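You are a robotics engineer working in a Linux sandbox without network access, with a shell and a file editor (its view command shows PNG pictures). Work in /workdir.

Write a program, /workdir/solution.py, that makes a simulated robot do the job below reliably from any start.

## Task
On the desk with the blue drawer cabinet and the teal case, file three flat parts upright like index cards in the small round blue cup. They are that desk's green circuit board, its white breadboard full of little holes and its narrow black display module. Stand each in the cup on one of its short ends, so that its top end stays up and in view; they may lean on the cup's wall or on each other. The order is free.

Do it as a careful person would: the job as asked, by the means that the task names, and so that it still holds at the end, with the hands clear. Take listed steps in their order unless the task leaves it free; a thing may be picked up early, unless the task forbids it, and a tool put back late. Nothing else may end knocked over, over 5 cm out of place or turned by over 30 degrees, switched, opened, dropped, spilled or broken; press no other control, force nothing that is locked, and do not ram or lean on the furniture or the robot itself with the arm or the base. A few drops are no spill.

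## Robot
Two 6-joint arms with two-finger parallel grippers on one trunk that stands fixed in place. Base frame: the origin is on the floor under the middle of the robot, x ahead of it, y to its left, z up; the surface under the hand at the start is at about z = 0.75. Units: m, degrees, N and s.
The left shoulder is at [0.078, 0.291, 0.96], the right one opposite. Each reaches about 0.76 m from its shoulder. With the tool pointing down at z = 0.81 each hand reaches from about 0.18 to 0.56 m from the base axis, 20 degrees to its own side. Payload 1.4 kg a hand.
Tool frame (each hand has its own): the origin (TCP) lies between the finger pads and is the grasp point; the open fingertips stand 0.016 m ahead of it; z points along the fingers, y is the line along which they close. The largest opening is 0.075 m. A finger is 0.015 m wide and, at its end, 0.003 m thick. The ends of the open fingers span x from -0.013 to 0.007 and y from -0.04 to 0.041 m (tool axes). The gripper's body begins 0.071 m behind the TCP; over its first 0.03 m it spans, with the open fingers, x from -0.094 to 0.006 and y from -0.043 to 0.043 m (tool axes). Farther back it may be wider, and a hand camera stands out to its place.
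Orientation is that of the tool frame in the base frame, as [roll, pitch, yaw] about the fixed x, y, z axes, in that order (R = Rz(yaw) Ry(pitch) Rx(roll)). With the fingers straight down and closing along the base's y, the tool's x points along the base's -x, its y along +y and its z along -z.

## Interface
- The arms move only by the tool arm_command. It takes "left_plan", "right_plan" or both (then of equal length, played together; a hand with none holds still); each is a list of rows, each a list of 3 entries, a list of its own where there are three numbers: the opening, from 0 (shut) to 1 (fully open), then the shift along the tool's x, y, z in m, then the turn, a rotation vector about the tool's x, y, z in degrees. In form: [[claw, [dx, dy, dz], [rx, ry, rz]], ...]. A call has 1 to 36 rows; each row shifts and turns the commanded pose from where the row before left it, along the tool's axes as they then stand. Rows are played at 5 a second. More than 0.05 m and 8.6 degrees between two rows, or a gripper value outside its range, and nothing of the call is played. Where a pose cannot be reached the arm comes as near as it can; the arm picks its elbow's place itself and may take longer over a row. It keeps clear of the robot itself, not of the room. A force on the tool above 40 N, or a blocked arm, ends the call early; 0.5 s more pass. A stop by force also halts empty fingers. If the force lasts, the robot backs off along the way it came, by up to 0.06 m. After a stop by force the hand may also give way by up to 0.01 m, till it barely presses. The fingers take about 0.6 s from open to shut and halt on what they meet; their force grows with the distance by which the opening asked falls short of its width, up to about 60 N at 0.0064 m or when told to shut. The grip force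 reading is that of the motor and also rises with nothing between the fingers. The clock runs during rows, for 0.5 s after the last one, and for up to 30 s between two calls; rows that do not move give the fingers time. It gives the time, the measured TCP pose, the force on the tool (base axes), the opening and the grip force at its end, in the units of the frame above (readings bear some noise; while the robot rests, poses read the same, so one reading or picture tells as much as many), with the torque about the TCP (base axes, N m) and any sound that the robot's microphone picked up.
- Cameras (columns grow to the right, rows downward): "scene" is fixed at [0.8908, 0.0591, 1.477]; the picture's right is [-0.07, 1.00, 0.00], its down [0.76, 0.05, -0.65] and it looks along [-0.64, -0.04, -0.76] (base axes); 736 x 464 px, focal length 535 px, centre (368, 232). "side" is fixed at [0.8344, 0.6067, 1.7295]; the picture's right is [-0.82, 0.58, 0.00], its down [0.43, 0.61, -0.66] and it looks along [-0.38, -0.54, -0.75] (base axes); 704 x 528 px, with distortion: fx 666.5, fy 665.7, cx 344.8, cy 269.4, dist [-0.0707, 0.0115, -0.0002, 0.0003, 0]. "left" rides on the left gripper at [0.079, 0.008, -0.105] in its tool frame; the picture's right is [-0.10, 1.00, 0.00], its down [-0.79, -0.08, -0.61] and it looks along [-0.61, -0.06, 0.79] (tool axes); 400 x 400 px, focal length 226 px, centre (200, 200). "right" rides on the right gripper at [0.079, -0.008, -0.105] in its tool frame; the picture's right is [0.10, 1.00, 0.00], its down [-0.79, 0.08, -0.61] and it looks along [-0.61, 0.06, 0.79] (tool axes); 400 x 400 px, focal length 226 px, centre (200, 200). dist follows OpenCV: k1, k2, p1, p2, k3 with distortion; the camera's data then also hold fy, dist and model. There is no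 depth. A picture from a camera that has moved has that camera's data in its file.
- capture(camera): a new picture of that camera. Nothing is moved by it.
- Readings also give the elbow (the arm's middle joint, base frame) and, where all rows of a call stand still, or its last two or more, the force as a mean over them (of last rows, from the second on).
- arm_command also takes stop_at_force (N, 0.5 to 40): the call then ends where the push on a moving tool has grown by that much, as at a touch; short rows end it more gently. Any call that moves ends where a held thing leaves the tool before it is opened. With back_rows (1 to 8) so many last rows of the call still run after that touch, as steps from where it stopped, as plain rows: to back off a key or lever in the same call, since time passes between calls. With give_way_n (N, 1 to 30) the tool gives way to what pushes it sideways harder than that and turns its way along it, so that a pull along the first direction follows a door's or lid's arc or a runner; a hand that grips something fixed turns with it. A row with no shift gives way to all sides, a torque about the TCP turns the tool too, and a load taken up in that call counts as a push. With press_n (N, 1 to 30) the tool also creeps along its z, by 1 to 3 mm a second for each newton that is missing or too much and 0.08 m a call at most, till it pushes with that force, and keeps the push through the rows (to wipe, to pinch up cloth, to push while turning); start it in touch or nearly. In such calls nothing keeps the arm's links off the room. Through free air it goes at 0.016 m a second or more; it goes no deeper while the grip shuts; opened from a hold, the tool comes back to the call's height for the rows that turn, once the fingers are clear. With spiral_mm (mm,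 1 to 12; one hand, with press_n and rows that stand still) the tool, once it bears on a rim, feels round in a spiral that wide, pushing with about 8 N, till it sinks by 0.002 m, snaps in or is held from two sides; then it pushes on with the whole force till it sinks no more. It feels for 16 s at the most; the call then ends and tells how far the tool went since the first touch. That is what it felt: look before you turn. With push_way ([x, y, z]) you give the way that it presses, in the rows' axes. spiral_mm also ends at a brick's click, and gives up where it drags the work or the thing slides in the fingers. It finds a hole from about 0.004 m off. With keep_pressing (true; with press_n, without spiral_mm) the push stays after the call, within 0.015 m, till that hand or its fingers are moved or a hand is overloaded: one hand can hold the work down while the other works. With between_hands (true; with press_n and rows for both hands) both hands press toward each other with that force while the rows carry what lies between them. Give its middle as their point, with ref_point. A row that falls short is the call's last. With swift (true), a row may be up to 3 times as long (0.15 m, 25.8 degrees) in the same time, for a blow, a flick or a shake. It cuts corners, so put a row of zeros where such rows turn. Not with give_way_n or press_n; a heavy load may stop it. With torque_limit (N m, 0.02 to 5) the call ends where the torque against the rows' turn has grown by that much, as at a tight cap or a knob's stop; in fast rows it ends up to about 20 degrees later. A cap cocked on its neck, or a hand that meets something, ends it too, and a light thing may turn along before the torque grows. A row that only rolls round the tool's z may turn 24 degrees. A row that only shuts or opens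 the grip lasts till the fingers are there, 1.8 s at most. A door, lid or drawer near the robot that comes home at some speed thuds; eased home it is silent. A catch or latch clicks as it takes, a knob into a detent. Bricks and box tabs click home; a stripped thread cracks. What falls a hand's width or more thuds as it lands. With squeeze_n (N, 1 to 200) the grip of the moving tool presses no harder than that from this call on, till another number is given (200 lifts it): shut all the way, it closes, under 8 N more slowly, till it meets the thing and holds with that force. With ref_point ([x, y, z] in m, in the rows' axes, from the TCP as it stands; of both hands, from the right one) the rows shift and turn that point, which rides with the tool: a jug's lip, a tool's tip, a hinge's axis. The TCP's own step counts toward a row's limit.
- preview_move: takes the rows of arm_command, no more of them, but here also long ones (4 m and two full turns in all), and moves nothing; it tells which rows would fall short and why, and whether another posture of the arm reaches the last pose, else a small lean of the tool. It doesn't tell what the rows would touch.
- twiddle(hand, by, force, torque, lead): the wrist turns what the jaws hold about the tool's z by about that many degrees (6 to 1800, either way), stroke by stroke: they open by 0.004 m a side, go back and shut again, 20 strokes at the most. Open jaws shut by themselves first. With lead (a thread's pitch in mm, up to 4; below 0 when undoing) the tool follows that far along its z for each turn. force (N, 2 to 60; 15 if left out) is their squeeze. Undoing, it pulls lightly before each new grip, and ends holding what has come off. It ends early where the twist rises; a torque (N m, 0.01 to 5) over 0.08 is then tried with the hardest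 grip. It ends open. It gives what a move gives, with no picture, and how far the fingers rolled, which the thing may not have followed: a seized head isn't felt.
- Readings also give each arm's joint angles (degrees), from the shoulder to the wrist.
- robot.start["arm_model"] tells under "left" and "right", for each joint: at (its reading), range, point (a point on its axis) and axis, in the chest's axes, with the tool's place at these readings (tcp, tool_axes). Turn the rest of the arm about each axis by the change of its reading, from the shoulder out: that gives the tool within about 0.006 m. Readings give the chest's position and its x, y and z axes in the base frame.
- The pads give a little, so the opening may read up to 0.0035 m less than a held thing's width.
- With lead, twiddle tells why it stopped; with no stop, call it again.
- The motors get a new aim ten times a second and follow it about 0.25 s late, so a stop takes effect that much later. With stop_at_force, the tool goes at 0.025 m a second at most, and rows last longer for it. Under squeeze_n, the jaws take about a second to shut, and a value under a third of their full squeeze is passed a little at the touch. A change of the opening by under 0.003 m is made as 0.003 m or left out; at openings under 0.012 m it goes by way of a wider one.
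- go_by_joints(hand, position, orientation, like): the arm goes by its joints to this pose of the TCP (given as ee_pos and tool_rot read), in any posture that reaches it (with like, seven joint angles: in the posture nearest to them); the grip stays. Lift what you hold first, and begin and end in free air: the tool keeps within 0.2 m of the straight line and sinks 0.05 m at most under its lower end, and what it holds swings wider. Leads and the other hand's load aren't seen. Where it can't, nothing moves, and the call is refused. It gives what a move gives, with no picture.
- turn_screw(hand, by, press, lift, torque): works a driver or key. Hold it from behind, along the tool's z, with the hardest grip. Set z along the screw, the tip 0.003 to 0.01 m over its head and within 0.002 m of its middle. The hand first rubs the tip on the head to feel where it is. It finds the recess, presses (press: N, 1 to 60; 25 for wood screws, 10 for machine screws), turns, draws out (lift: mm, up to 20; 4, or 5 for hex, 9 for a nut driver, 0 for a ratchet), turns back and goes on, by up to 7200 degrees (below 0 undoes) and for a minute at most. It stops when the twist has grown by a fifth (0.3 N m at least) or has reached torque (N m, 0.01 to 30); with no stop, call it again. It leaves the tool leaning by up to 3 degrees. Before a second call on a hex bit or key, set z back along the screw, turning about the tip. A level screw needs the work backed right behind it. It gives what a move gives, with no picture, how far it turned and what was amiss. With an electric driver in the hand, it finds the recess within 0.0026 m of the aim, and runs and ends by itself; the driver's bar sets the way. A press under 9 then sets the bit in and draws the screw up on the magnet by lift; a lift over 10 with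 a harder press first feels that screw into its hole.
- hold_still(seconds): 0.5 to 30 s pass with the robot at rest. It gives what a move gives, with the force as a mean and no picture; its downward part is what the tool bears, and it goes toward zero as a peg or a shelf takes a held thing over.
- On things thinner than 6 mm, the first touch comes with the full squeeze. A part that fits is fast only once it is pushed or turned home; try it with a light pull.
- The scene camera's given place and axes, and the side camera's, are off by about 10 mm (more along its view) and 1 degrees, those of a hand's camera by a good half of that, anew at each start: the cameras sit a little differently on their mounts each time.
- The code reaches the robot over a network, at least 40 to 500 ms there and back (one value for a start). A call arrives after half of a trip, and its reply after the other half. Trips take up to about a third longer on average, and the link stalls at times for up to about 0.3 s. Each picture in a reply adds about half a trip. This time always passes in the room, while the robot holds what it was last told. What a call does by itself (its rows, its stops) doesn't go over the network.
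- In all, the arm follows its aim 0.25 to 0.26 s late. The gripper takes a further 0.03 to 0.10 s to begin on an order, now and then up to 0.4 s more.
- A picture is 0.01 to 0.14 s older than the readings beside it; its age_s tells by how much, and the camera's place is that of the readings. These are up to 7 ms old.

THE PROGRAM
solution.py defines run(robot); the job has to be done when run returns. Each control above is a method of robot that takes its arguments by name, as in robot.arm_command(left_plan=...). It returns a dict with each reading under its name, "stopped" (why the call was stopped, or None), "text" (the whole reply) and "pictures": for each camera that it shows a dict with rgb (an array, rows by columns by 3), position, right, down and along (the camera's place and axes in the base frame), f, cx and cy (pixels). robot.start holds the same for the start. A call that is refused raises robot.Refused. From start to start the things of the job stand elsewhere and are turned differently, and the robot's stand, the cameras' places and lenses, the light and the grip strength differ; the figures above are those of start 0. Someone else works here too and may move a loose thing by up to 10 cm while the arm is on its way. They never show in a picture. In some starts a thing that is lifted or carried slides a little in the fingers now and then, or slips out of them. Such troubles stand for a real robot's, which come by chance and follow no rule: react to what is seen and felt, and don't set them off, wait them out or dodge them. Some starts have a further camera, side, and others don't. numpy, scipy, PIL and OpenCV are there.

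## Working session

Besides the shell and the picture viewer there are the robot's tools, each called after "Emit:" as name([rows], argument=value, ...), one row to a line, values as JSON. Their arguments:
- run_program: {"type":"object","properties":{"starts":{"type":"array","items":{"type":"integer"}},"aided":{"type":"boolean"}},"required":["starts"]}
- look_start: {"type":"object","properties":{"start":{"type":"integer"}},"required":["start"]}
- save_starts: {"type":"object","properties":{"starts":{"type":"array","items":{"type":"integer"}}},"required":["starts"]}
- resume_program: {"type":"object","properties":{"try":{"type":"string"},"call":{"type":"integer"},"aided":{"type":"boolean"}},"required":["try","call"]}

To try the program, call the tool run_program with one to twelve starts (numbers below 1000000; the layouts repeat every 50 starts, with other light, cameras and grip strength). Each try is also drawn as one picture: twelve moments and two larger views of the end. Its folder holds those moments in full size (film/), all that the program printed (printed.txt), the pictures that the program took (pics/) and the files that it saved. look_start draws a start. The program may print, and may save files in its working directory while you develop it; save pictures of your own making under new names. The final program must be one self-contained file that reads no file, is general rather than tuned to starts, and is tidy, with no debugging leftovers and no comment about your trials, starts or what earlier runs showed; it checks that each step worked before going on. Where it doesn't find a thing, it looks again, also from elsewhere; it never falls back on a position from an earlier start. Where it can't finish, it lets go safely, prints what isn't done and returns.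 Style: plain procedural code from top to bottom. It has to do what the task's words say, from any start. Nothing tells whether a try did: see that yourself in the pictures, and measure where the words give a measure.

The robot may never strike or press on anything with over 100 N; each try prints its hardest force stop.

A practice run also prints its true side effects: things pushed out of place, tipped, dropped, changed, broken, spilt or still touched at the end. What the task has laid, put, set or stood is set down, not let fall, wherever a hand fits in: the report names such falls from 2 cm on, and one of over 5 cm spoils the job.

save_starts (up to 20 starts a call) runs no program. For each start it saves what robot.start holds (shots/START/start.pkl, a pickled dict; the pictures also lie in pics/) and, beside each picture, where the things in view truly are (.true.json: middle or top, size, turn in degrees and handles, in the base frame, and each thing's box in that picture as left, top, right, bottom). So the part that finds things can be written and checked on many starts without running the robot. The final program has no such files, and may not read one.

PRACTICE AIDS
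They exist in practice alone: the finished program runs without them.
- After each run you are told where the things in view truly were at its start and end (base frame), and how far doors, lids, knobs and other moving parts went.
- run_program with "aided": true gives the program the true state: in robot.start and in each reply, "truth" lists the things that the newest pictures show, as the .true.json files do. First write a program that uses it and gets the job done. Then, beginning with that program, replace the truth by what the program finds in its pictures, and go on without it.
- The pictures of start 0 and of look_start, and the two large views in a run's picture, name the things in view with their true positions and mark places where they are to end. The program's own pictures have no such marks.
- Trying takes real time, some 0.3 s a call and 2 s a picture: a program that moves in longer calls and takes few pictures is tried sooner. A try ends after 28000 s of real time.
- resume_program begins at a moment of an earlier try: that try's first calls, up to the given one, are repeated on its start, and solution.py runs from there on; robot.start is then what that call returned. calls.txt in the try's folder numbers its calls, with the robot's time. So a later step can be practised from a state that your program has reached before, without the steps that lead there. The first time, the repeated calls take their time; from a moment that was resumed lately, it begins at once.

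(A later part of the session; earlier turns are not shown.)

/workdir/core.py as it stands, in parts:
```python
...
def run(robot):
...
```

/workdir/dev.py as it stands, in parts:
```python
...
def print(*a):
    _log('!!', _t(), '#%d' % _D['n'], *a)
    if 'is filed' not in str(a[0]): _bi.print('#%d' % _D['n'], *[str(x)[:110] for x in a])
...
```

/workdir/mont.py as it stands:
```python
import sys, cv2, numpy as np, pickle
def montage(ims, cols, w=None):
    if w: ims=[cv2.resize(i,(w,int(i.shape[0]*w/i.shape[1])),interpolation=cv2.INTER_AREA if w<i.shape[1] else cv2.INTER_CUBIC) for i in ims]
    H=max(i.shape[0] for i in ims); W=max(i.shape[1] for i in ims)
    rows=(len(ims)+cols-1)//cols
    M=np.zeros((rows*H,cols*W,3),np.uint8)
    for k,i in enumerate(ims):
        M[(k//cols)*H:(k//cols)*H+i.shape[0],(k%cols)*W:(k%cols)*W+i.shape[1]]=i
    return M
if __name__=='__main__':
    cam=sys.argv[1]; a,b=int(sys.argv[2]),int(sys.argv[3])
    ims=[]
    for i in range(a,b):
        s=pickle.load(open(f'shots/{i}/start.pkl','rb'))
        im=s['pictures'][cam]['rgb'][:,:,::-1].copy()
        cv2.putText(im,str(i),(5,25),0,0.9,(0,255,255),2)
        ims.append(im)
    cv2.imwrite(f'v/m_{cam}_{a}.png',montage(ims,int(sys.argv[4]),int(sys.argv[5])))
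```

View /workdir/runs/018_start120/film.png

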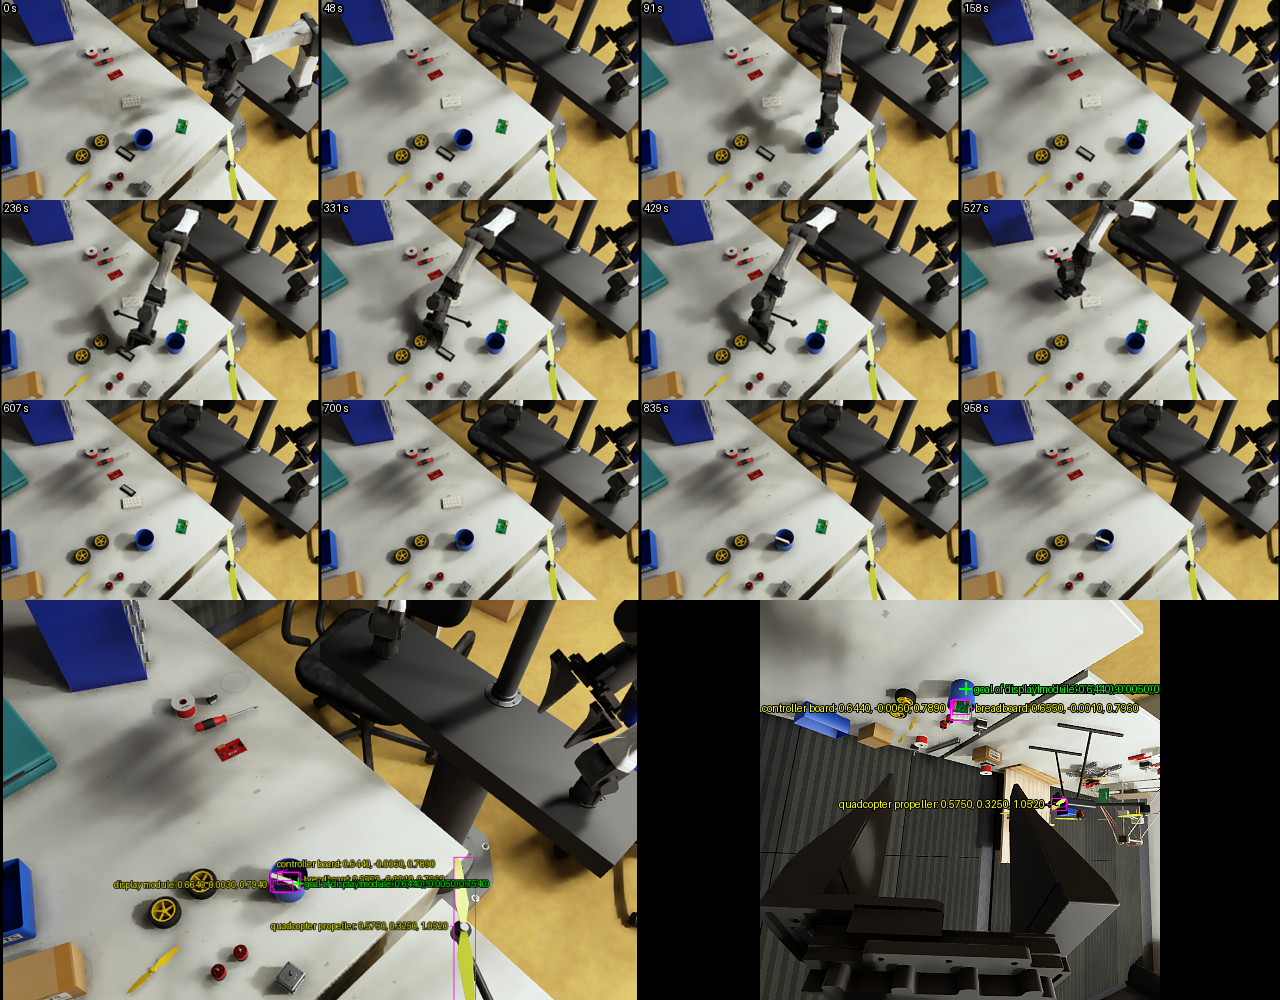

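View /workdir/runs/018_start68/film.png

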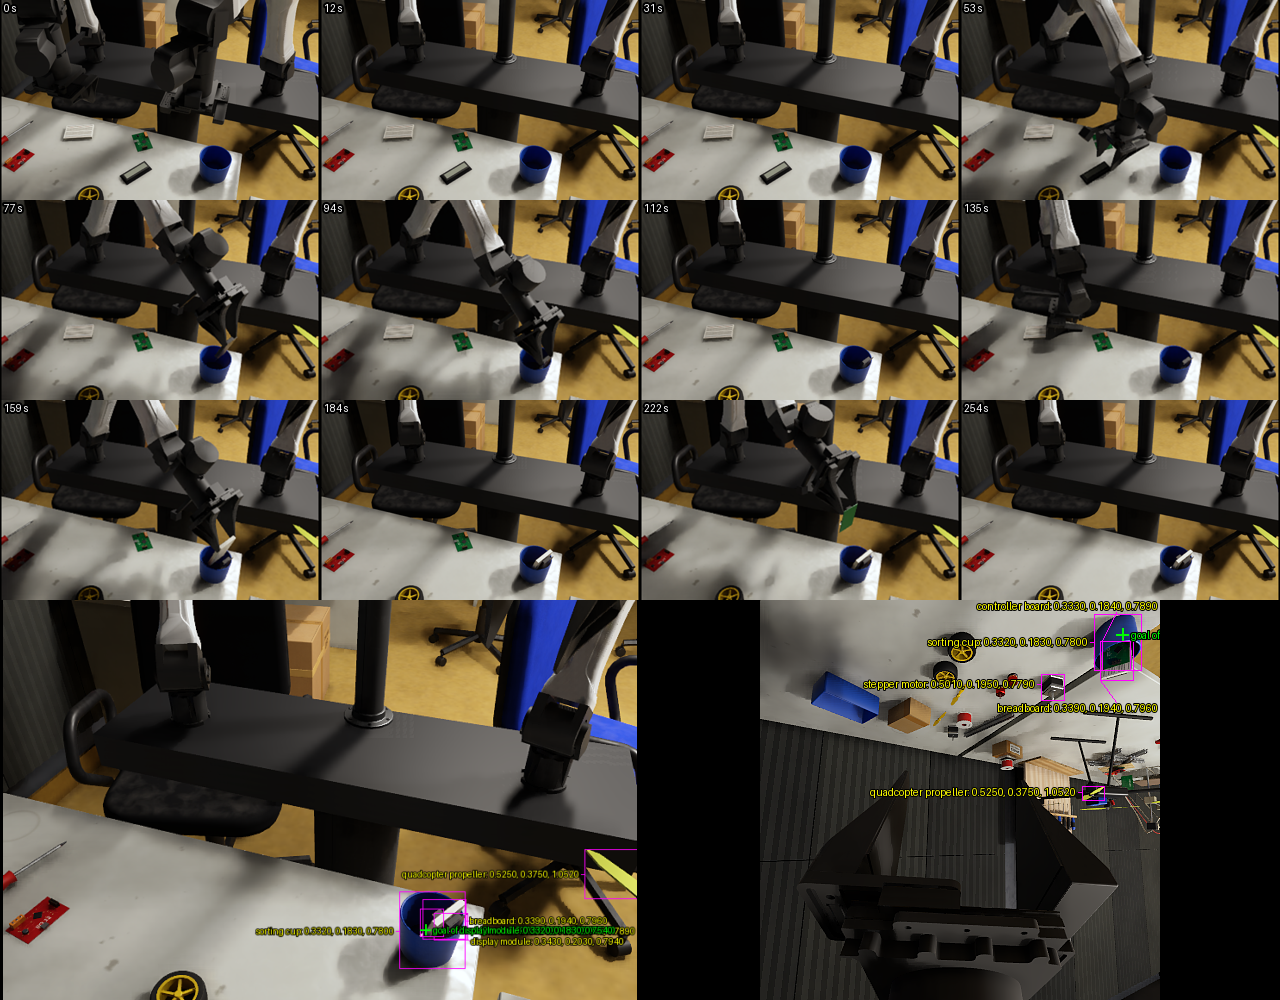

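Emit:
run_program(starts=[40,41,42,43,44,45,46,47,48,49], aided=false)

```text
start 40: the program ran to its end; ended at 532 s after 323 calls; force stops 0; side effects: none; picture: runs/019_start40/film.png
truly, at the start (base frame, m): breadboard middle [0.61, -0.136, 0.754], turned 129.0 degrees; spare cup top [0.402, 0.03, 0.754], turned -124.0 degrees; controller board middle [0.581, 0.101, 0.755], turned -154.0 degrees; display module middle [0.66, -0.023, 0.755], turned 31.0 degrees; sorting cup middle [0.402, 0.03, 0.78], turned -124.0 degrees; quadcopter propeller middle [0.318, 0.424, 1.052], turned to 0.0 degrees (shut 0.0, open 360.0); stepper motor middle [0.586, 0.231, 0.779], turned -124.0 degrees; drone motor middle [0.688, 0.186, 0.767], turned -127.0 degrees; drone motor middle [0.726, 0.226, 0.767], turned -138.0 degrees
truly, at the end (base frame, m): breadboard middle [0.413, 0.04, 0.796], turned 47.0 degrees; spare cup top [0.404, 0.031, 0.754], turned -123.0 degrees; controller board middle [0.404, 0.032, 0.789], turned 47.0 degrees; display module middle [0.419, 0.048, 0.794], turned -133.0 degrees; quadcopter propeller middle [0.318, 0.424, 1.052], turned to 0.0 degrees (shut 0.0, open 360.0); quadcopter middle [0.24, 0.636, 0.898], turned -115.0 degrees; sorting cup middle [0.404, 0.031, 0.78], turned -123.0 degrees
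truly, parts that move: quadcopter propeller turns from 0 (shut) to 360 (open) degrees: 0 at the start, 0 to 0 on the way, 0 at the end
display module: things lie elsewhere than on the map
The display module is filed.
The breadboard is filed.
The circuit board is filed.

start 41: the program ran to its end; ended at 284 s after 158 calls; force stops 0; side effects: none; picture: runs/019_start41/film.png
truly, at the start (base frame, m): breadboard middle [0.365, -0.113, 0.754], turned 15.0 degrees; spare cup top [0.511, 0.04, 0.754], turned -72.0 degrees; controller board middle [0.312, 0.002, 0.755], turned 83.0 degrees; display module middle [0.47, -0.185, 0.755], turned -113.0 degrees; controller board middle [0.46, -0.334, 0.755], turned 170.0 degrees; screwdriver middle [0.406, -0.417, 0.761], turned 164.0 degrees; servo middle [0.398, -0.492, 0.764], turned 176.0 degrees; robot wheel middle [0.587, -0.13, 0.762], turned -156.0 degrees; sorting cup middle [0.511, 0.04, 0.78], turned -72.0 degrees; wire reel middle [0.469, -0.515, 0.768], turned 166.0 degrees; stepper motor middle [0.578, 0.145, 0.779], turned -169.0 degrees; quadcopter propeller middle [0.525, 0.375, 1.052], turned to 0.0 degrees (shut 0.0, open 360.0); robot wheel middle [0.681, -0.13, 0.762], turned 173.0 degrees; drone motor middle [0.618, 0.041, 0.767], turned -172.0 degrees
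truly, at the end (base frame, m): breadboard middle [0.522, 0.046, 0.796], turned 37.0 degrees; spare cup top [0.511, 0.04, 0.754], turned -72.0 degrees; controller board middle [0.513, 0.039, 0.789], turned 38.0 degrees; display module middle [0.529, 0.053, 0.794], turned -143.0 degrees; quadcopter propeller middle [0.525, 0.375, 1.052], turned to 0.0 degrees (shut 0.0, open 360.0)
truly, parts that move: quadcopter propeller turns from 0 (shut) to 360 (open) degrees: 0 at the start, 0 to 0 on the way, 0 at the end
display module: things lie elsewhere than on the map
The display module is filed.
The breadboard is filed.
The circuit board is filed.

start 42: the program ran to its end; ended at 444 s after 242 calls; force stops 0; side effects: none; picture: runs/019_start42/film.png
truly, at the start (base frame, m): breadboard middle [0.48, -0.25, 0.754], turned 91.0 degrees; spare cup top [0.595, 0.083, 0.754], turned -71.0 degrees; controller board middle [0.505, -0.107, 0.755], turned 71.0 degrees; display module middle [0.652, -0.25, 0.755], turned -101.0 degrees; sorting cup middle [0.595, 0.083, 0.78], turned -71.0 degrees; controller board middle [0.66, -0.334, 0.755], turned 170.0 degrees; servo middle [0.598, -0.492, 0.764], turned 176.0 degrees; screwdriver middle [0.606, -0.417, 0.761], turned 164.0 degrees
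truly, at the end (base frame, m): breadboard middle [0.606, 0.092, 0.796], turned -145.0 degrees; spare cup top [0.596, 0.083, 0.754], turned -71.0 degrees; controller board middle [0.597, 0.083, 0.789], turned -144.0 degrees; display module middle [0.615, 0.096, 0.794], turned 35.0 degrees
truly, parts that move: quadcopter propeller turns from 0 (shut) to 360 (open) degrees: 0 at the start, 0 to 0 on the way, 0 at the end
display module: things lie elsewhere than on the map
circuit board: it is no longer where it was
The display module is filed.
The breadboard is filed.
The circuit board is filed.

start 43: the program ran to its end; ended at 594 s after 323 calls; force stops 0; side effects: none; picture: runs/019_start43/film.png
truly, at the start (base frame, m): breadboard middle [0.541, -0.209, 0.754], turned 105.0 degrees; spare cup top [0.619, 0.062, 0.754], turned 83.0 degrees; controller board middle [0.461, -0.023, 0.755], turned -18.0 degrees; display module middle [0.569, -0.031, 0.755], turned -159.0 degrees; servo middle [0.448, -0.542, 0.764], turned 176.0 degrees; screwdriver middle [0.456, -0.467, 0.761], turned 164.0 degrees; wire reel middle [0.519, -0.565, 0.768], turned 166.0 degrees; controller board middle [0.51, -0.384, 0.755], turned 170.0 degrees; servo middle [0.53, -0.767, 0.899], turned -121.0 degrees; ball bearing middle [0.537, -0.766, 0.826], turned -128.0 degrees; ball bearing middle [0.519, -0.799, 0.826], turned -126.0 degrees; relay middle [0.535, -0.763, 0.767], turned -130.0 degrees; relay middle [0.516, -0.797, 0.767], turned -128.0 degrees; quadcopter propeller middle [0.575, 0.325, 1.052], turned to 0.0 degrees (shut 0.0, open 360.0); corner parts cabinet drawer middle [0.578, -0.835, 0.896], slid to 0.0 (shut 0.0, open 0.16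); corner parts cabinet drawer middle [0.578, -0.835, 0.833], slid to 0.0 (shut 0.0, open 0.16)
truly, at the end (base frame, m): breadboard middle [0.63, 0.069, 0.796], turned 33.0 degrees; spare cup top [0.619, 0.062, 0.754], turned 83.0 degrees; controller board middle [0.62, 0.062, 0.789], turned -145.0 degrees; display module middle [0.638, 0.074, 0.794], turned -147.0 degrees; quadcopter propeller middle [0.575, 0.325, 1.052], turned to 0.0 degrees (shut 0.0, open 360.0)
truly, parts that move: quadcopter propeller turns from 0 (shut) to 360 (open) degrees: 0 at the start, 0 to 0 on the way, 0 at the end; corner parts cabinet drawer slides from 0 (shut) to 160 (open) mm: 0 at the start, 0 to 0 on the way, 0 at the end
display module: things lie elsewhere than on the map
display module: it is no longer where it was
circuit board: it is out of reach
circuit board: the right arm was stopped: stopped in row 5 (right hand): the held thing left the tool; the commanded pose is now the measured one
The display module is filed.
The breadboard is filed.
The circuit board is filed.

start 44: the program ran to its end; ended at 460 s after 247 calls; force stops 0; side effects: none; picture: runs/019_start44/film.png
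truly, at the start (base frame, m): breadboard middle [0.308, -0.145, 0.754], turned 102.0 degrees; spare cup top [0.415, 0.17, 0.754], turned -176.0 degrees; controller board middle [0.498, 0.077, 0.755], turned -172.0 degrees; display module middle [0.514, -0.193, 0.755], turned 29.0 degrees; sorting cup middle [0.415, 0.17, 0.78], turned -176.0 degrees; quadcopter propeller middle [0.525, 0.325, 1.052], turned to 0.0 degrees (shut 0.0, open 360.0); controller board middle [0.46, -0.384, 0.755], turned 170.0 degrees; stepper motor middle [0.622, 0.145, 0.779], turned -169.0 degrees; robot wheel middle [0.631, -0.131, 0.762], turned -156.0 degrees; screwdriver middle [0.406, -0.467, 0.761], turned 164.0 degrees
truly, at the end (base frame, m): breadboard middle [0.421, 0.18, 0.796], turned 56.0 degrees; spare cup top [0.416, 0.17, 0.754], turned -176.0 degrees; controller board middle [0.418, 0.168, 0.789], turned -124.0 degrees; display module middle [0.428, 0.187, 0.794], turned -124.0 degrees; quadcopter propeller middle [0.525, 0.325, 1.052], turned to 0.0 degrees (shut 0.0, open 360.0); sorting cup middle [0.416, 0.17, 0.78], turned -176.0 degrees; quadcopter propeller middle [0.415, 0.625, 1.052], turned to 0.0 degrees (shut 0.0, open 360.0)
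truly, parts that move: quadcopter propeller turns from 0 (shut) to 360 (open) degrees: 0 at the start, 0 to 0 on the way, 0 at the end; quadcopter propeller turns from 0 (shut) to 360 (open) degrees: 0 at the start, 0 to 0 on the way, 0 at the end; quadcopter propeller turns from 0 (shut) to 360 (open) degrees: 0 at the start, 0 to 0 on the way, 0 at the end
breadboard: the right arm was stopped: stopped in row 4 (right hand): the held thing left the tool; the commanded pose is now the measured one
circuit board: it is no longer where it was
The display module is filed.
The breadboard is filed.
The circuit board is filed.

start 45: the program ran to its end; ended at 349 s after 197 calls; force stops 0; side effects: none; picture: runs/019_start45/film.png
truly, at the start (base frame, m): breadboard middle [0.546, -0.262, 0.754], turned 85.0 degrees; spare cup top [0.507, 0.072, 0.754], turned 6.0 degrees; controller board middle [0.379, -0.079, 0.755], turned 61.0 degrees; display module middle [0.586, -0.104, 0.755], turned -174.0 degrees; servo middle [0.448, -0.542, 0.764], turned 176.0 degrees; sorting cup middle [0.507, 0.072, 0.78], turned 6.0 degrees; screwdriver middle [0.456, -0.467, 0.761], turned 164.0 degrees; wire reel middle [0.519, -0.565, 0.768], turned 166.0 degrees; controller board middle [0.51, -0.384, 0.755], turned 170.0 degrees; servo middle [0.53, -0.767, 0.899], turned -121.0 degrees; heat sink middle [0.536, -0.774, 0.957], turned -115.0 degrees; quadcopter propeller middle [0.575, 0.325, 1.052], turned to 0.0 degrees (shut 0.0, open 360.0); stepper motor middle [0.628, 0.072, 0.779], turned -169.0 degrees; servo middle [0.508, -0.807, 0.899], turned -119.0 degrees; ball bearing middle [0.537, -0.766, 0.826], turned -128.0 degrees; ball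 bearing middle [0.519, -0.799, 0.826], turned -126.0 degrees
truly, at the end (base frame, m): breadboard middle [0.519, 0.082, 0.796], turned -139.0 degrees; spare cup top [0.509, 0.074, 0.754], turned 6.0 degrees; controller board middle [0.508, 0.074, 0.789], turned 42.0 degrees; display module middle [0.526, 0.09, 0.794], turned 41.0 degrees; quadcopter propeller middle [0.575, 0.325, 1.052], turned to 0.0 degrees (shut 0.0, open 360.0)
truly, parts that move: quadcopter propeller turns from 0 (shut) to 360 (open) degrees: 0 at the start, 0 to 0 on the way, 0 at the end
The display module is filed.
The breadboard is filed.
The circuit board is filed.

start 46: the program ran to its end; ended at 427 s after 216 calls; force stops 0; side effects: none; picture: runs/019_start46/film.png
truly, at the start (base frame, m): breadboard middle [0.33, -0.25, 0.754], turned 115.0 degrees; spare cup top [0.374, 0.156, 0.754], turned 161.0 degrees; controller board middle [0.365, -0.025, 0.755], turned 134.0 degrees; display module middle [0.309, -0.134, 0.755], turned 76.0 degrees; sorting cup middle [0.374, 0.156, 0.78], turned 161.0 degrees; robot wheel middle [0.512, -0.131, 0.762], turned -156.0 degrees; controller board middle [0.46, -0.384, 0.755], turned 170.0 degrees; stepper motor middle [0.502, 0.145, 0.779], turned -169.0 degrees; drone motor middle [0.543, 0.04, 0.767], turned -172.0 degrees; screwdriver middle [0.406, -0.467, 0.761], turned 164.0 degrees; robot wheel middle [0.606, -0.131, 0.762], turned 173.0 degrees; servo middle [0.398, -0.542, 0.764], turned 176.0 degrees; drone motor middle [0.598, 0.041, 0.767], turned 176.0 degrees; quadcopter propeller middle [0.525, 0.325, 1.052], turned to 0.0 degrees (shut 0.0, open 360.0); wire reel middle [0.469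, -0.565, 0.768], turned 166.0 degrees; propeller middle [0.688, -0.052, 0.753], turned -175.0 degrees
truly, at the end (base frame, m): breadboard middle [0.383, 0.167, 0.796], turned 57.0 degrees; spare cup top [0.375, 0.157, 0.754], turned 161.0 degrees; controller board middle [0.376, 0.157, 0.789], turned -123.0 degrees; display module middle [0.388, 0.175, 0.794], turned 57.0 degrees; quadcopter propeller middle [0.525, 0.325, 1.052], turned to 0.0 degrees (shut 0.0, open 360.0); sorting cup middle [0.375, 0.157, 0.78], turned 161.0 degrees
truly, parts that move: quadcopter propeller turns from 0 (shut) to 360 (open) degrees: 0 at the start, 0 to 0 on the way, 0 at the end
display module: things lie elsewhere than on the map
display module: it is no longer where it was
breadboard: the right arm was stopped: stopped in row 13 (right hand): the held thing left the tool; the commanded pose is now the measured one
breadboard: the right arm was stopped: stopped in row 4 (right hand): the held thing left the tool; the commanded pose is now the measured one
The display module is filed.
The breadboard is filed.
The circuit board is filed.

start 47: the program ran to its end; ended at 365 s after 200 calls; force stops 0; side effects: none; picture: runs/019_start47/film.png
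truly, at the start (base frame, m): breadboard middle [0.38, -0.208, 0.754], turned -97.0 degrees; spare cup top [0.305, 0.173, 0.754], turned -12.0 degrees; controller board middle [0.382, -0.068, 0.755], turned 17.0 degrees; display module middle [0.408, 0.049, 0.755], turned 0.0 degrees; sorting cup middle [0.305, 0.173, 0.78], turned -12.0 degrees; stepper motor middle [0.501, 0.195, 0.779], turned -169.0 degrees; drone motor middle [0.542, 0.09, 0.767], turned -172.0 degrees; drone motor middle [0.597, 0.091, 0.767], turned 176.0 degrees; robot wheel middle [0.51, -0.081, 0.762], turned -156.0 degrees; controller board middle [0.46, -0.334, 0.755], turned 170.0 degrees; robot wheel middle [0.604, -0.081, 0.762], turned 173.0 degrees; screwdriver middle [0.406, -0.417, 0.761], turned 164.0 degrees; propeller middle [0.686, -0.002, 0.753], turned -175.0 degrees; servo middle [0.398, -0.492, 0.764], turned 176.0 degrees
truly, at the end (base frame, m): breadboard middle [0.311, 0.186, 0.796], turned 65.0 degrees; spare cup top [0.306, 0.174, 0.754], turned -11.0 degrees; controller board middle [0.305, 0.176, 0.789], turned 66.0 degrees; display module middle [0.315, 0.194, 0.794], turned -115.0 degrees; quadcopter propeller middle [0.525, 0.375, 1.052], turned to 0.0 degrees (shut 0.0, open 360.0); sorting cup middle [0.306, 0.174, 0.78], turned -11.0 degrees
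truly, parts that move: quadcopter propeller turns from 0 (shut) to 360 (open) degrees: 0 at the start, 0 to 0 on the way, 0 at the end
display module: things lie elsewhere than on the map
The display module is filed.
The breadboard is filed.
The circuit board is filed.

start 48: the program ran to its end; ended at 493 s after 320 calls; force stops 0; side effects: none; picture: runs/019_start48/film.png
truly, at the start (base frame, m): breadboard middle [0.571, -0.139, 0.754], turned 2.0 degrees; spare cup top [0.529, 0.153, 0.754], turned -30.0 degrees; controller board middle [0.483, -0.017, 0.755], turned 2.0 degrees; display module middle [0.701, -0.16, 0.755], turned 180.0 degrees; sorting cup middle [0.529, 0.153, 0.78], turned -30.0 degrees; controller board middle [0.46, -0.334, 0.755], turned 170.0 degrees; quadcopter propeller middle [0.525, 0.375, 1.052], turned to 0.0 degrees (shut 0.0, open 360.0); screwdriver middle [0.406, -0.417, 0.761], turned 164.0 degrees; servo middle [0.398, -0.492, 0.764], turned 176.0 degrees; wire reel middle [0.469, -0.515, 0.768], turned 166.0 degrees
truly, at the end (base frame, m): breadboard middle [0.537, 0.163, 0.796], turned -134.0 degrees; spare cup top [0.53, 0.153, 0.754], turned -30.0 degrees; controller board middle [0.529, 0.154, 0.789], turned -134.0 degrees; display module middle [0.545, 0.168, 0.794], turned -134.0 degrees; quadcopter propeller middle [0.525, 0.375, 1.052], turned to 0.0 degrees (shut 0.0, open 360.0)
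truly, parts that move: quadcopter propeller turns from 0 (shut) to 360 (open) degrees: 0 at the start, 0 to 0 on the way, 0 at the end
display module: things lie elsewhere than on the map
The display module is filed.
The breadboard is filed.
The circuit board is filed.

start 49: the program ran to its end; ended at 859 s after 470 calls; force stops 0; side effects: none; picture: runs/019_start49/film.png
truly, at the start (base frame, m): breadboard middle [0.491, -0.046, 0.754], turned 108.0 degrees; spare cup top [0.422, 0.04, 0.754], turned -119.0 degrees; controller board middle [0.515, 0.096, 0.755], turned 150.0 degrees; display module middle [0.583, 0.011, 0.755], turned -32.0 degrees; sorting cup middle [0.422, 0.04, 0.78], turned -119.0 degrees; stepper motor middle [0.435, 0.286, 0.779], turned -124.0 degrees; quadcopter propeller middle [0.318, 0.424, 1.052], turned to 0.0 degrees (shut 0.0, open 360.0); drone motor middle [0.538, 0.241, 0.767], turned -127.0 degrees; drone motor middle [0.576, 0.281, 0.767], turned -138.0 degrees; robot wheel middle [0.636, 0.098, 0.762], turned -111.0 degrees
truly, at the end (base frame, m): breadboard middle [0.431, 0.051, 0.796], turned -137.0 degrees; spare cup top [0.422, 0.04, 0.754], turned -119.0 degrees; controller board middle [0.424, 0.041, 0.789], turned 43.0 degrees; display module middle [0.439, 0.055, 0.794], turned -137.0 degrees; quadcopter propeller middle [0.318, 0.424, 1.052], turned to 0.0 degrees (shut 0.0, open 360.0); battery pack middle [0.258, 0.628, 1.048], turned -115.0 degrees; stepper motor middle [0.435, 0.286, 0.779], turned -124.0 degrees; quadcopter middle [0.24, 0.636, 0.898], turned -115.0 degrees
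truly, parts that move: quadcopter propeller turns from 0 (shut) to 360 (open) degrees: 0 at the start, 0 to 0 on the way, 0 at the end
display module: it is no longer where it was
display module: the right arm was stopped: stopped in row 4 (right hand): the held thing left the tool; the commanded pose is now the measured one
circuit board: the left arm was stopped: stopped in row 4 (left hand): the held thing left the tool; the commanded pose is now the measured one
circuit board: the fingers didn't come down beside it
circuit board: the fingers didn't come down beside it
circuit board: the fingers didn't come down beside it
The display module is filed.
The breadboard is filed.
The circuit board is filed.
```

```bash
cd /workdir; cp solution.py solution_019.py; ls runs/019_start46 runs/019_start46/film; ls runs/019_start46/pics | head -8; ls runs/019_start46/pics | wc -l; head -5 runs/019_start46/calls.txt | cut -c1-250; for s in 43 44 46 49; do echo == $s; grep -n -i "left the tool\|thud" runs/019_start$s/calls.txt | cut -c1-250; done
```

```text
runs/019_start46:
calls.txt
film
film.png
pics
printed.txt
solution.py

runs/019_start46/film:
00_0s.png
01_24s.png
02_51s.png
03_78s.png
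04_106s.png
05_134s.png
06_159s.png
07_188s.png
08_236s.png
09_289s.png
10_352s.png
11_427s.png
000_left.json
000_left.png
000_right.json
000_right.png
000_scene.json
000_scene.png
000_side.json
000_side.png
130
1 4.2 s arm_command
2 6.0 s arm_command
3 11.0 s arm_command
4 13.4 s arm_command
5 13.7 s capture
== 43
== 44
== 46
== 49
```

```bash
cd /workdir; python3 - <<'EOF'
import cv2,glob,numpy as np
from mont import montage
ims=[]
for s in range(40,50):
    fs=sorted(glob.glob(f'runs/019_start{s}/pics/*.png'))
    im=cv2.imread(fs[-1]); 
    hsv=cv2.cvtColor(im,cv2.COLOR_BGR2HSV)
    c=im[0:260,70:330]
    c=cv2.resize(c,(390,390),interpolation=cv2.INTER_CUBIC)
    cv2.putText(c,f'{s} {fs[-1].split("/")[-1]}',(4,18),0,0.6,(0,0,255),2)
    ims.append(c)
cv2.imwrite('v/a.png',np.vstack([np.hstack(ims[:5]),np.hstack(ims[5:])]))
for s in (43,44,46,49):
    print(s,' '.join(f.split('/')[-1][:-4] for f in sorted(glob.glob(f'runs/019_start{s}/pics/*.png'))))
EOF
```

```text
43 000_left 000_right 000_scene 000_side 008_scene 011_right 015_scene 018_right 022_scene 026_right 033_right 040_scene 043_right 050_right 053_right 059_right 063_right 082_scene 086_right 093_right 095_right 098_right 102_right 107_right 110_right 115_right 118_right 122_right 126_right 130_right 140_right 144_scene 147_right 154_right 157_right 159_right 165_right 168_right 173_right 176_right 179_right 182_right 186_right 195_right 199_scene 201_right 206_right 210_right 215_right 220_right 223_right 228_right 244_scene 247_right 253_right 257_right 262_right 265_right 281_scene 284_right 288_right 290_right 295_right 299_right 303_right 306_scene 308_right 312_right 314_right 319_right 325_right 328_right 331_right 336_right 341_right 347_right 349_right 351_right 360_right
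44 000_left 000_right 000_scene 000_side 007_scene 010_right 014_scene 018_right 023_right 027_right 031_right 035_right 053_scene 056_right 060_right 063_right 068_right 071_right 078_right 082_right 085_right 089_right 093_right 105_right 109_scene 111_right 115_right 118_right 124_right 133_right 136_scene 138_right 145_right 149_right 154_right 157_right 162_right 167_right 171_right 173_right 176_right 187_right 190_scene 193_right 200_right 203_right 208_right 212_right 226_scene 229_right 236_right 241_scene 243_right 246_right 249_right 254_right 258_right 262_right 265_right 268_right 271_right 273_right 282_right
46 000_left 000_right 000_scene 000_side 007_scene 010_right 014_scene 017_right 021_scene 022_side 025_right 027_right 033_scene 034_side 038_right 042_right 048_right 051_right 052_right 058_right 062_right 067_right 073_right 076_right 080_right 083_right 095_right 099_scene 102_right 107_right 111_right 115_right 119_right 124_right 127_scene 129_right 135_right 138_right 144_right 147_right 152_right 155_scene 157_right 162_right 167_right 172_right 176_right 179_right 181_right 185_right 187_right 190_right 200_right 203_scene 205_right 208_right 211_right 217_right 220_right 226_right 231_right 233_right 236_right 238_right 248_right
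49 000_left 000_right 000_scene 000_side 007_scene 010_right 014_scene 018_right 025_right 033_scene 037_right 043_right 049_right 051_right 070_scene 073_right 077_right 080_right 082_right 085_right 091_right 100_right 104_scene 108_right 115_right 118_right 120_right 121_right 126_right 130_right 148_right 152_scene 156_right 158_right 163_right 165_right 171_right 174_right 179_right 182_right 187_right 190_right 192_right 194_right 204_right 208_scene 211_right 215_right 217_right 219_right 224_right 227_right 232_right 234_right 239_right 242_right 247_right 257_right 260_scene 263_left 269_left 273_left 277_left 284_left 291_right 297_scene 300_left 302_left 305_left 318_right 324_scene 327_left 333_left 336_left 343_left 346_left 361_right 366_scene 369_right 375_right 377_right 382_right 385_right 390_right 393_scene 396_right 400_right 405_right 409_right 414_right 417_scene 420_right 423_right 428_right 432_right 437_right 440_scene 443_right 447_right 450_right 452_right 464_right 467_scene 470_right 474_right 477_right 479_right 485_right 488_right 493_right 498_right 500_right 502_right 505_right 514_right
```

View /workdir/v/a.png

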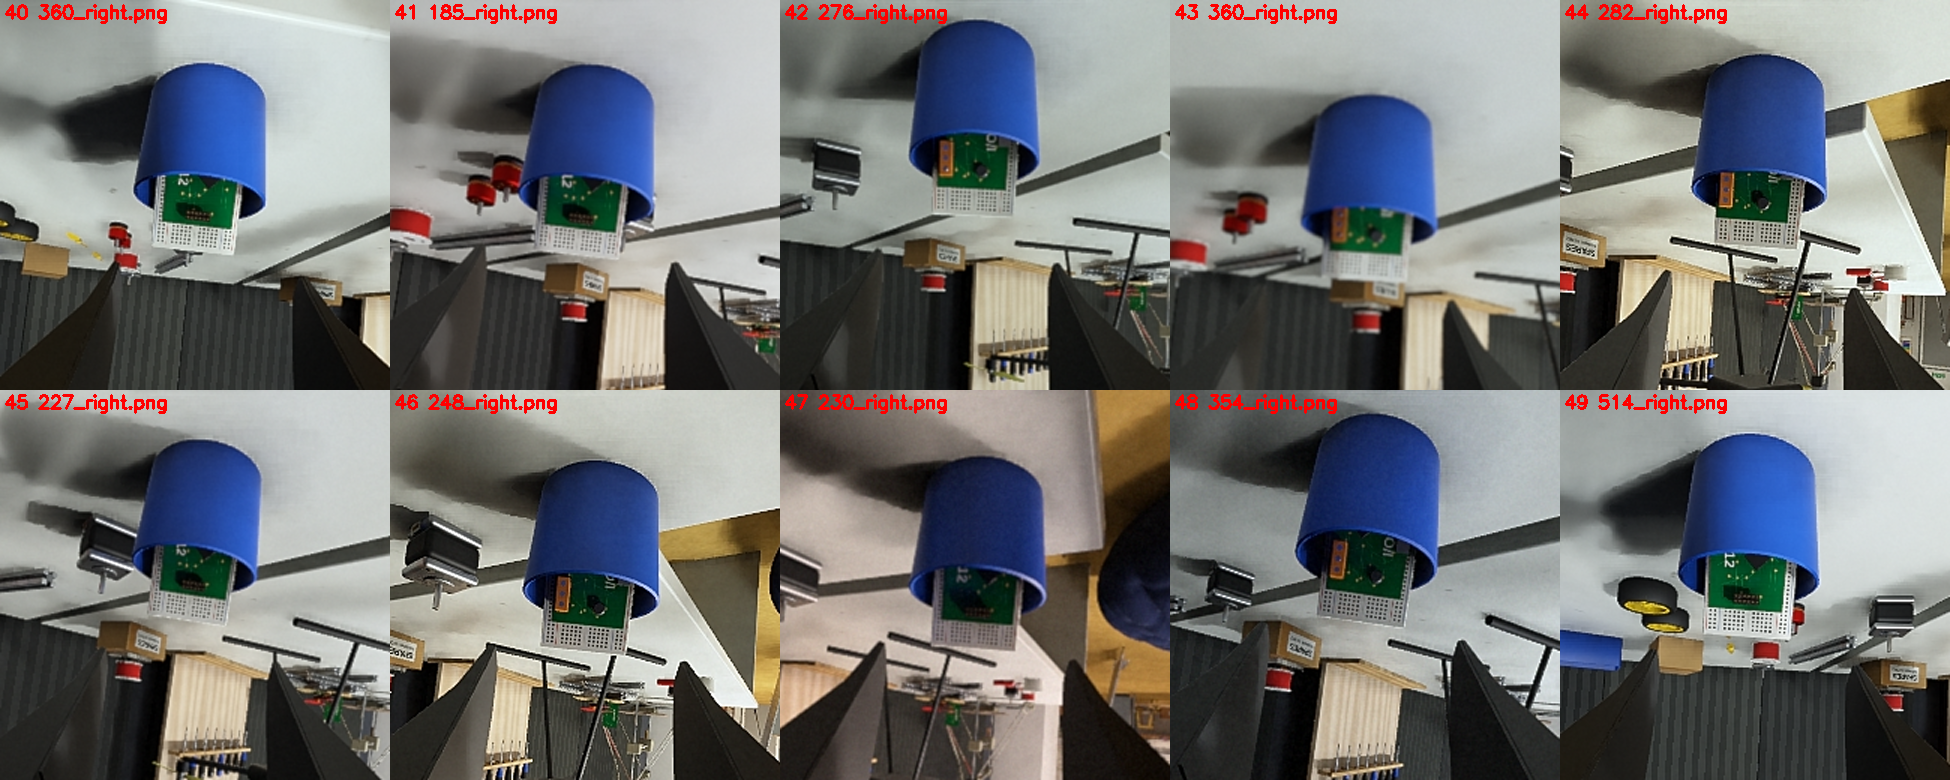

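```bash
cd /workdir; python3 - <<'EOF'
import cv2,glob,numpy as np
ims=[]
for s in range(40,50):
    f=sorted(glob.glob(f'runs/019_start{s}/film/*.png'))[-1]
    im=cv2.imread(f); b=im.astype(float)
    m=((b[...,0]-np.maximum(b[...,1],b[...,2]))/(b[...,0]+10)>0.35).astype(np.uint8)
    m=cv2.morphologyEx(m,cv2.MORPH_CLOSE,np.ones((9,9)))
    n,l,st,ce=cv2.connectedComponentsWithStats(m)
    c=[(abs(st[i,2]/st[i,3]-0.9)+abs(np.log(st[i,4]/2000))*0.5,i) for i in range(1,n) if st[i,4]>300]
    i=min(c)[1]; x,y=map(int,ce[i]); p=cv2.copyMakeBorder(im,60,60,60,60,0)
    c=cv2.resize(p[y+5:y+115,x+5:x+115],(330,330),interpolation=cv2.INTER_CUBIC)
    cv2.putText(c,f'{s}',(4,18),0,0.6,(0,0,255),2); ims.append(c)
cv2.imwrite('v/a.png',np.vstack([np.hstack(ims[:5]),np.hstack(ims[5:])]))
def mont(run,names,cols,out):
    ims=[]
    for n in names:
        im=cv2.imread(glob.glob(f'runs/{run}/pics/{n:03d}_*.png')[0]); im=cv2.resize(im,(400,400)) if im.shape[1]==400 else cv2.copyMakeBorder(cv2.resize(im,(400,252),interpolation=cv2.INTER_AREA),74,74,0,0,0)
        cv2.putText(im,f'{run[-2:]}:{n}',(4,18),0,0.6,(0,0,255),2); ims.append(im)
    while len(ims)%cols: ims.append(ims[0]*0)
    cv2.imwrite(out,np.vstack([np.hstack(ims[i:i+cols]) for i in range(0,len(ims),cols)]))
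mont('019_start49',[366,377,382,385,390,405,409,414,428,432,437,450,452,467,485],5,'v/b.png')
mont('019_start46',[99,115,119,124,127,147,152,155,157,176],5,'v/c.png')
EOF
```

```text
(no output)
```

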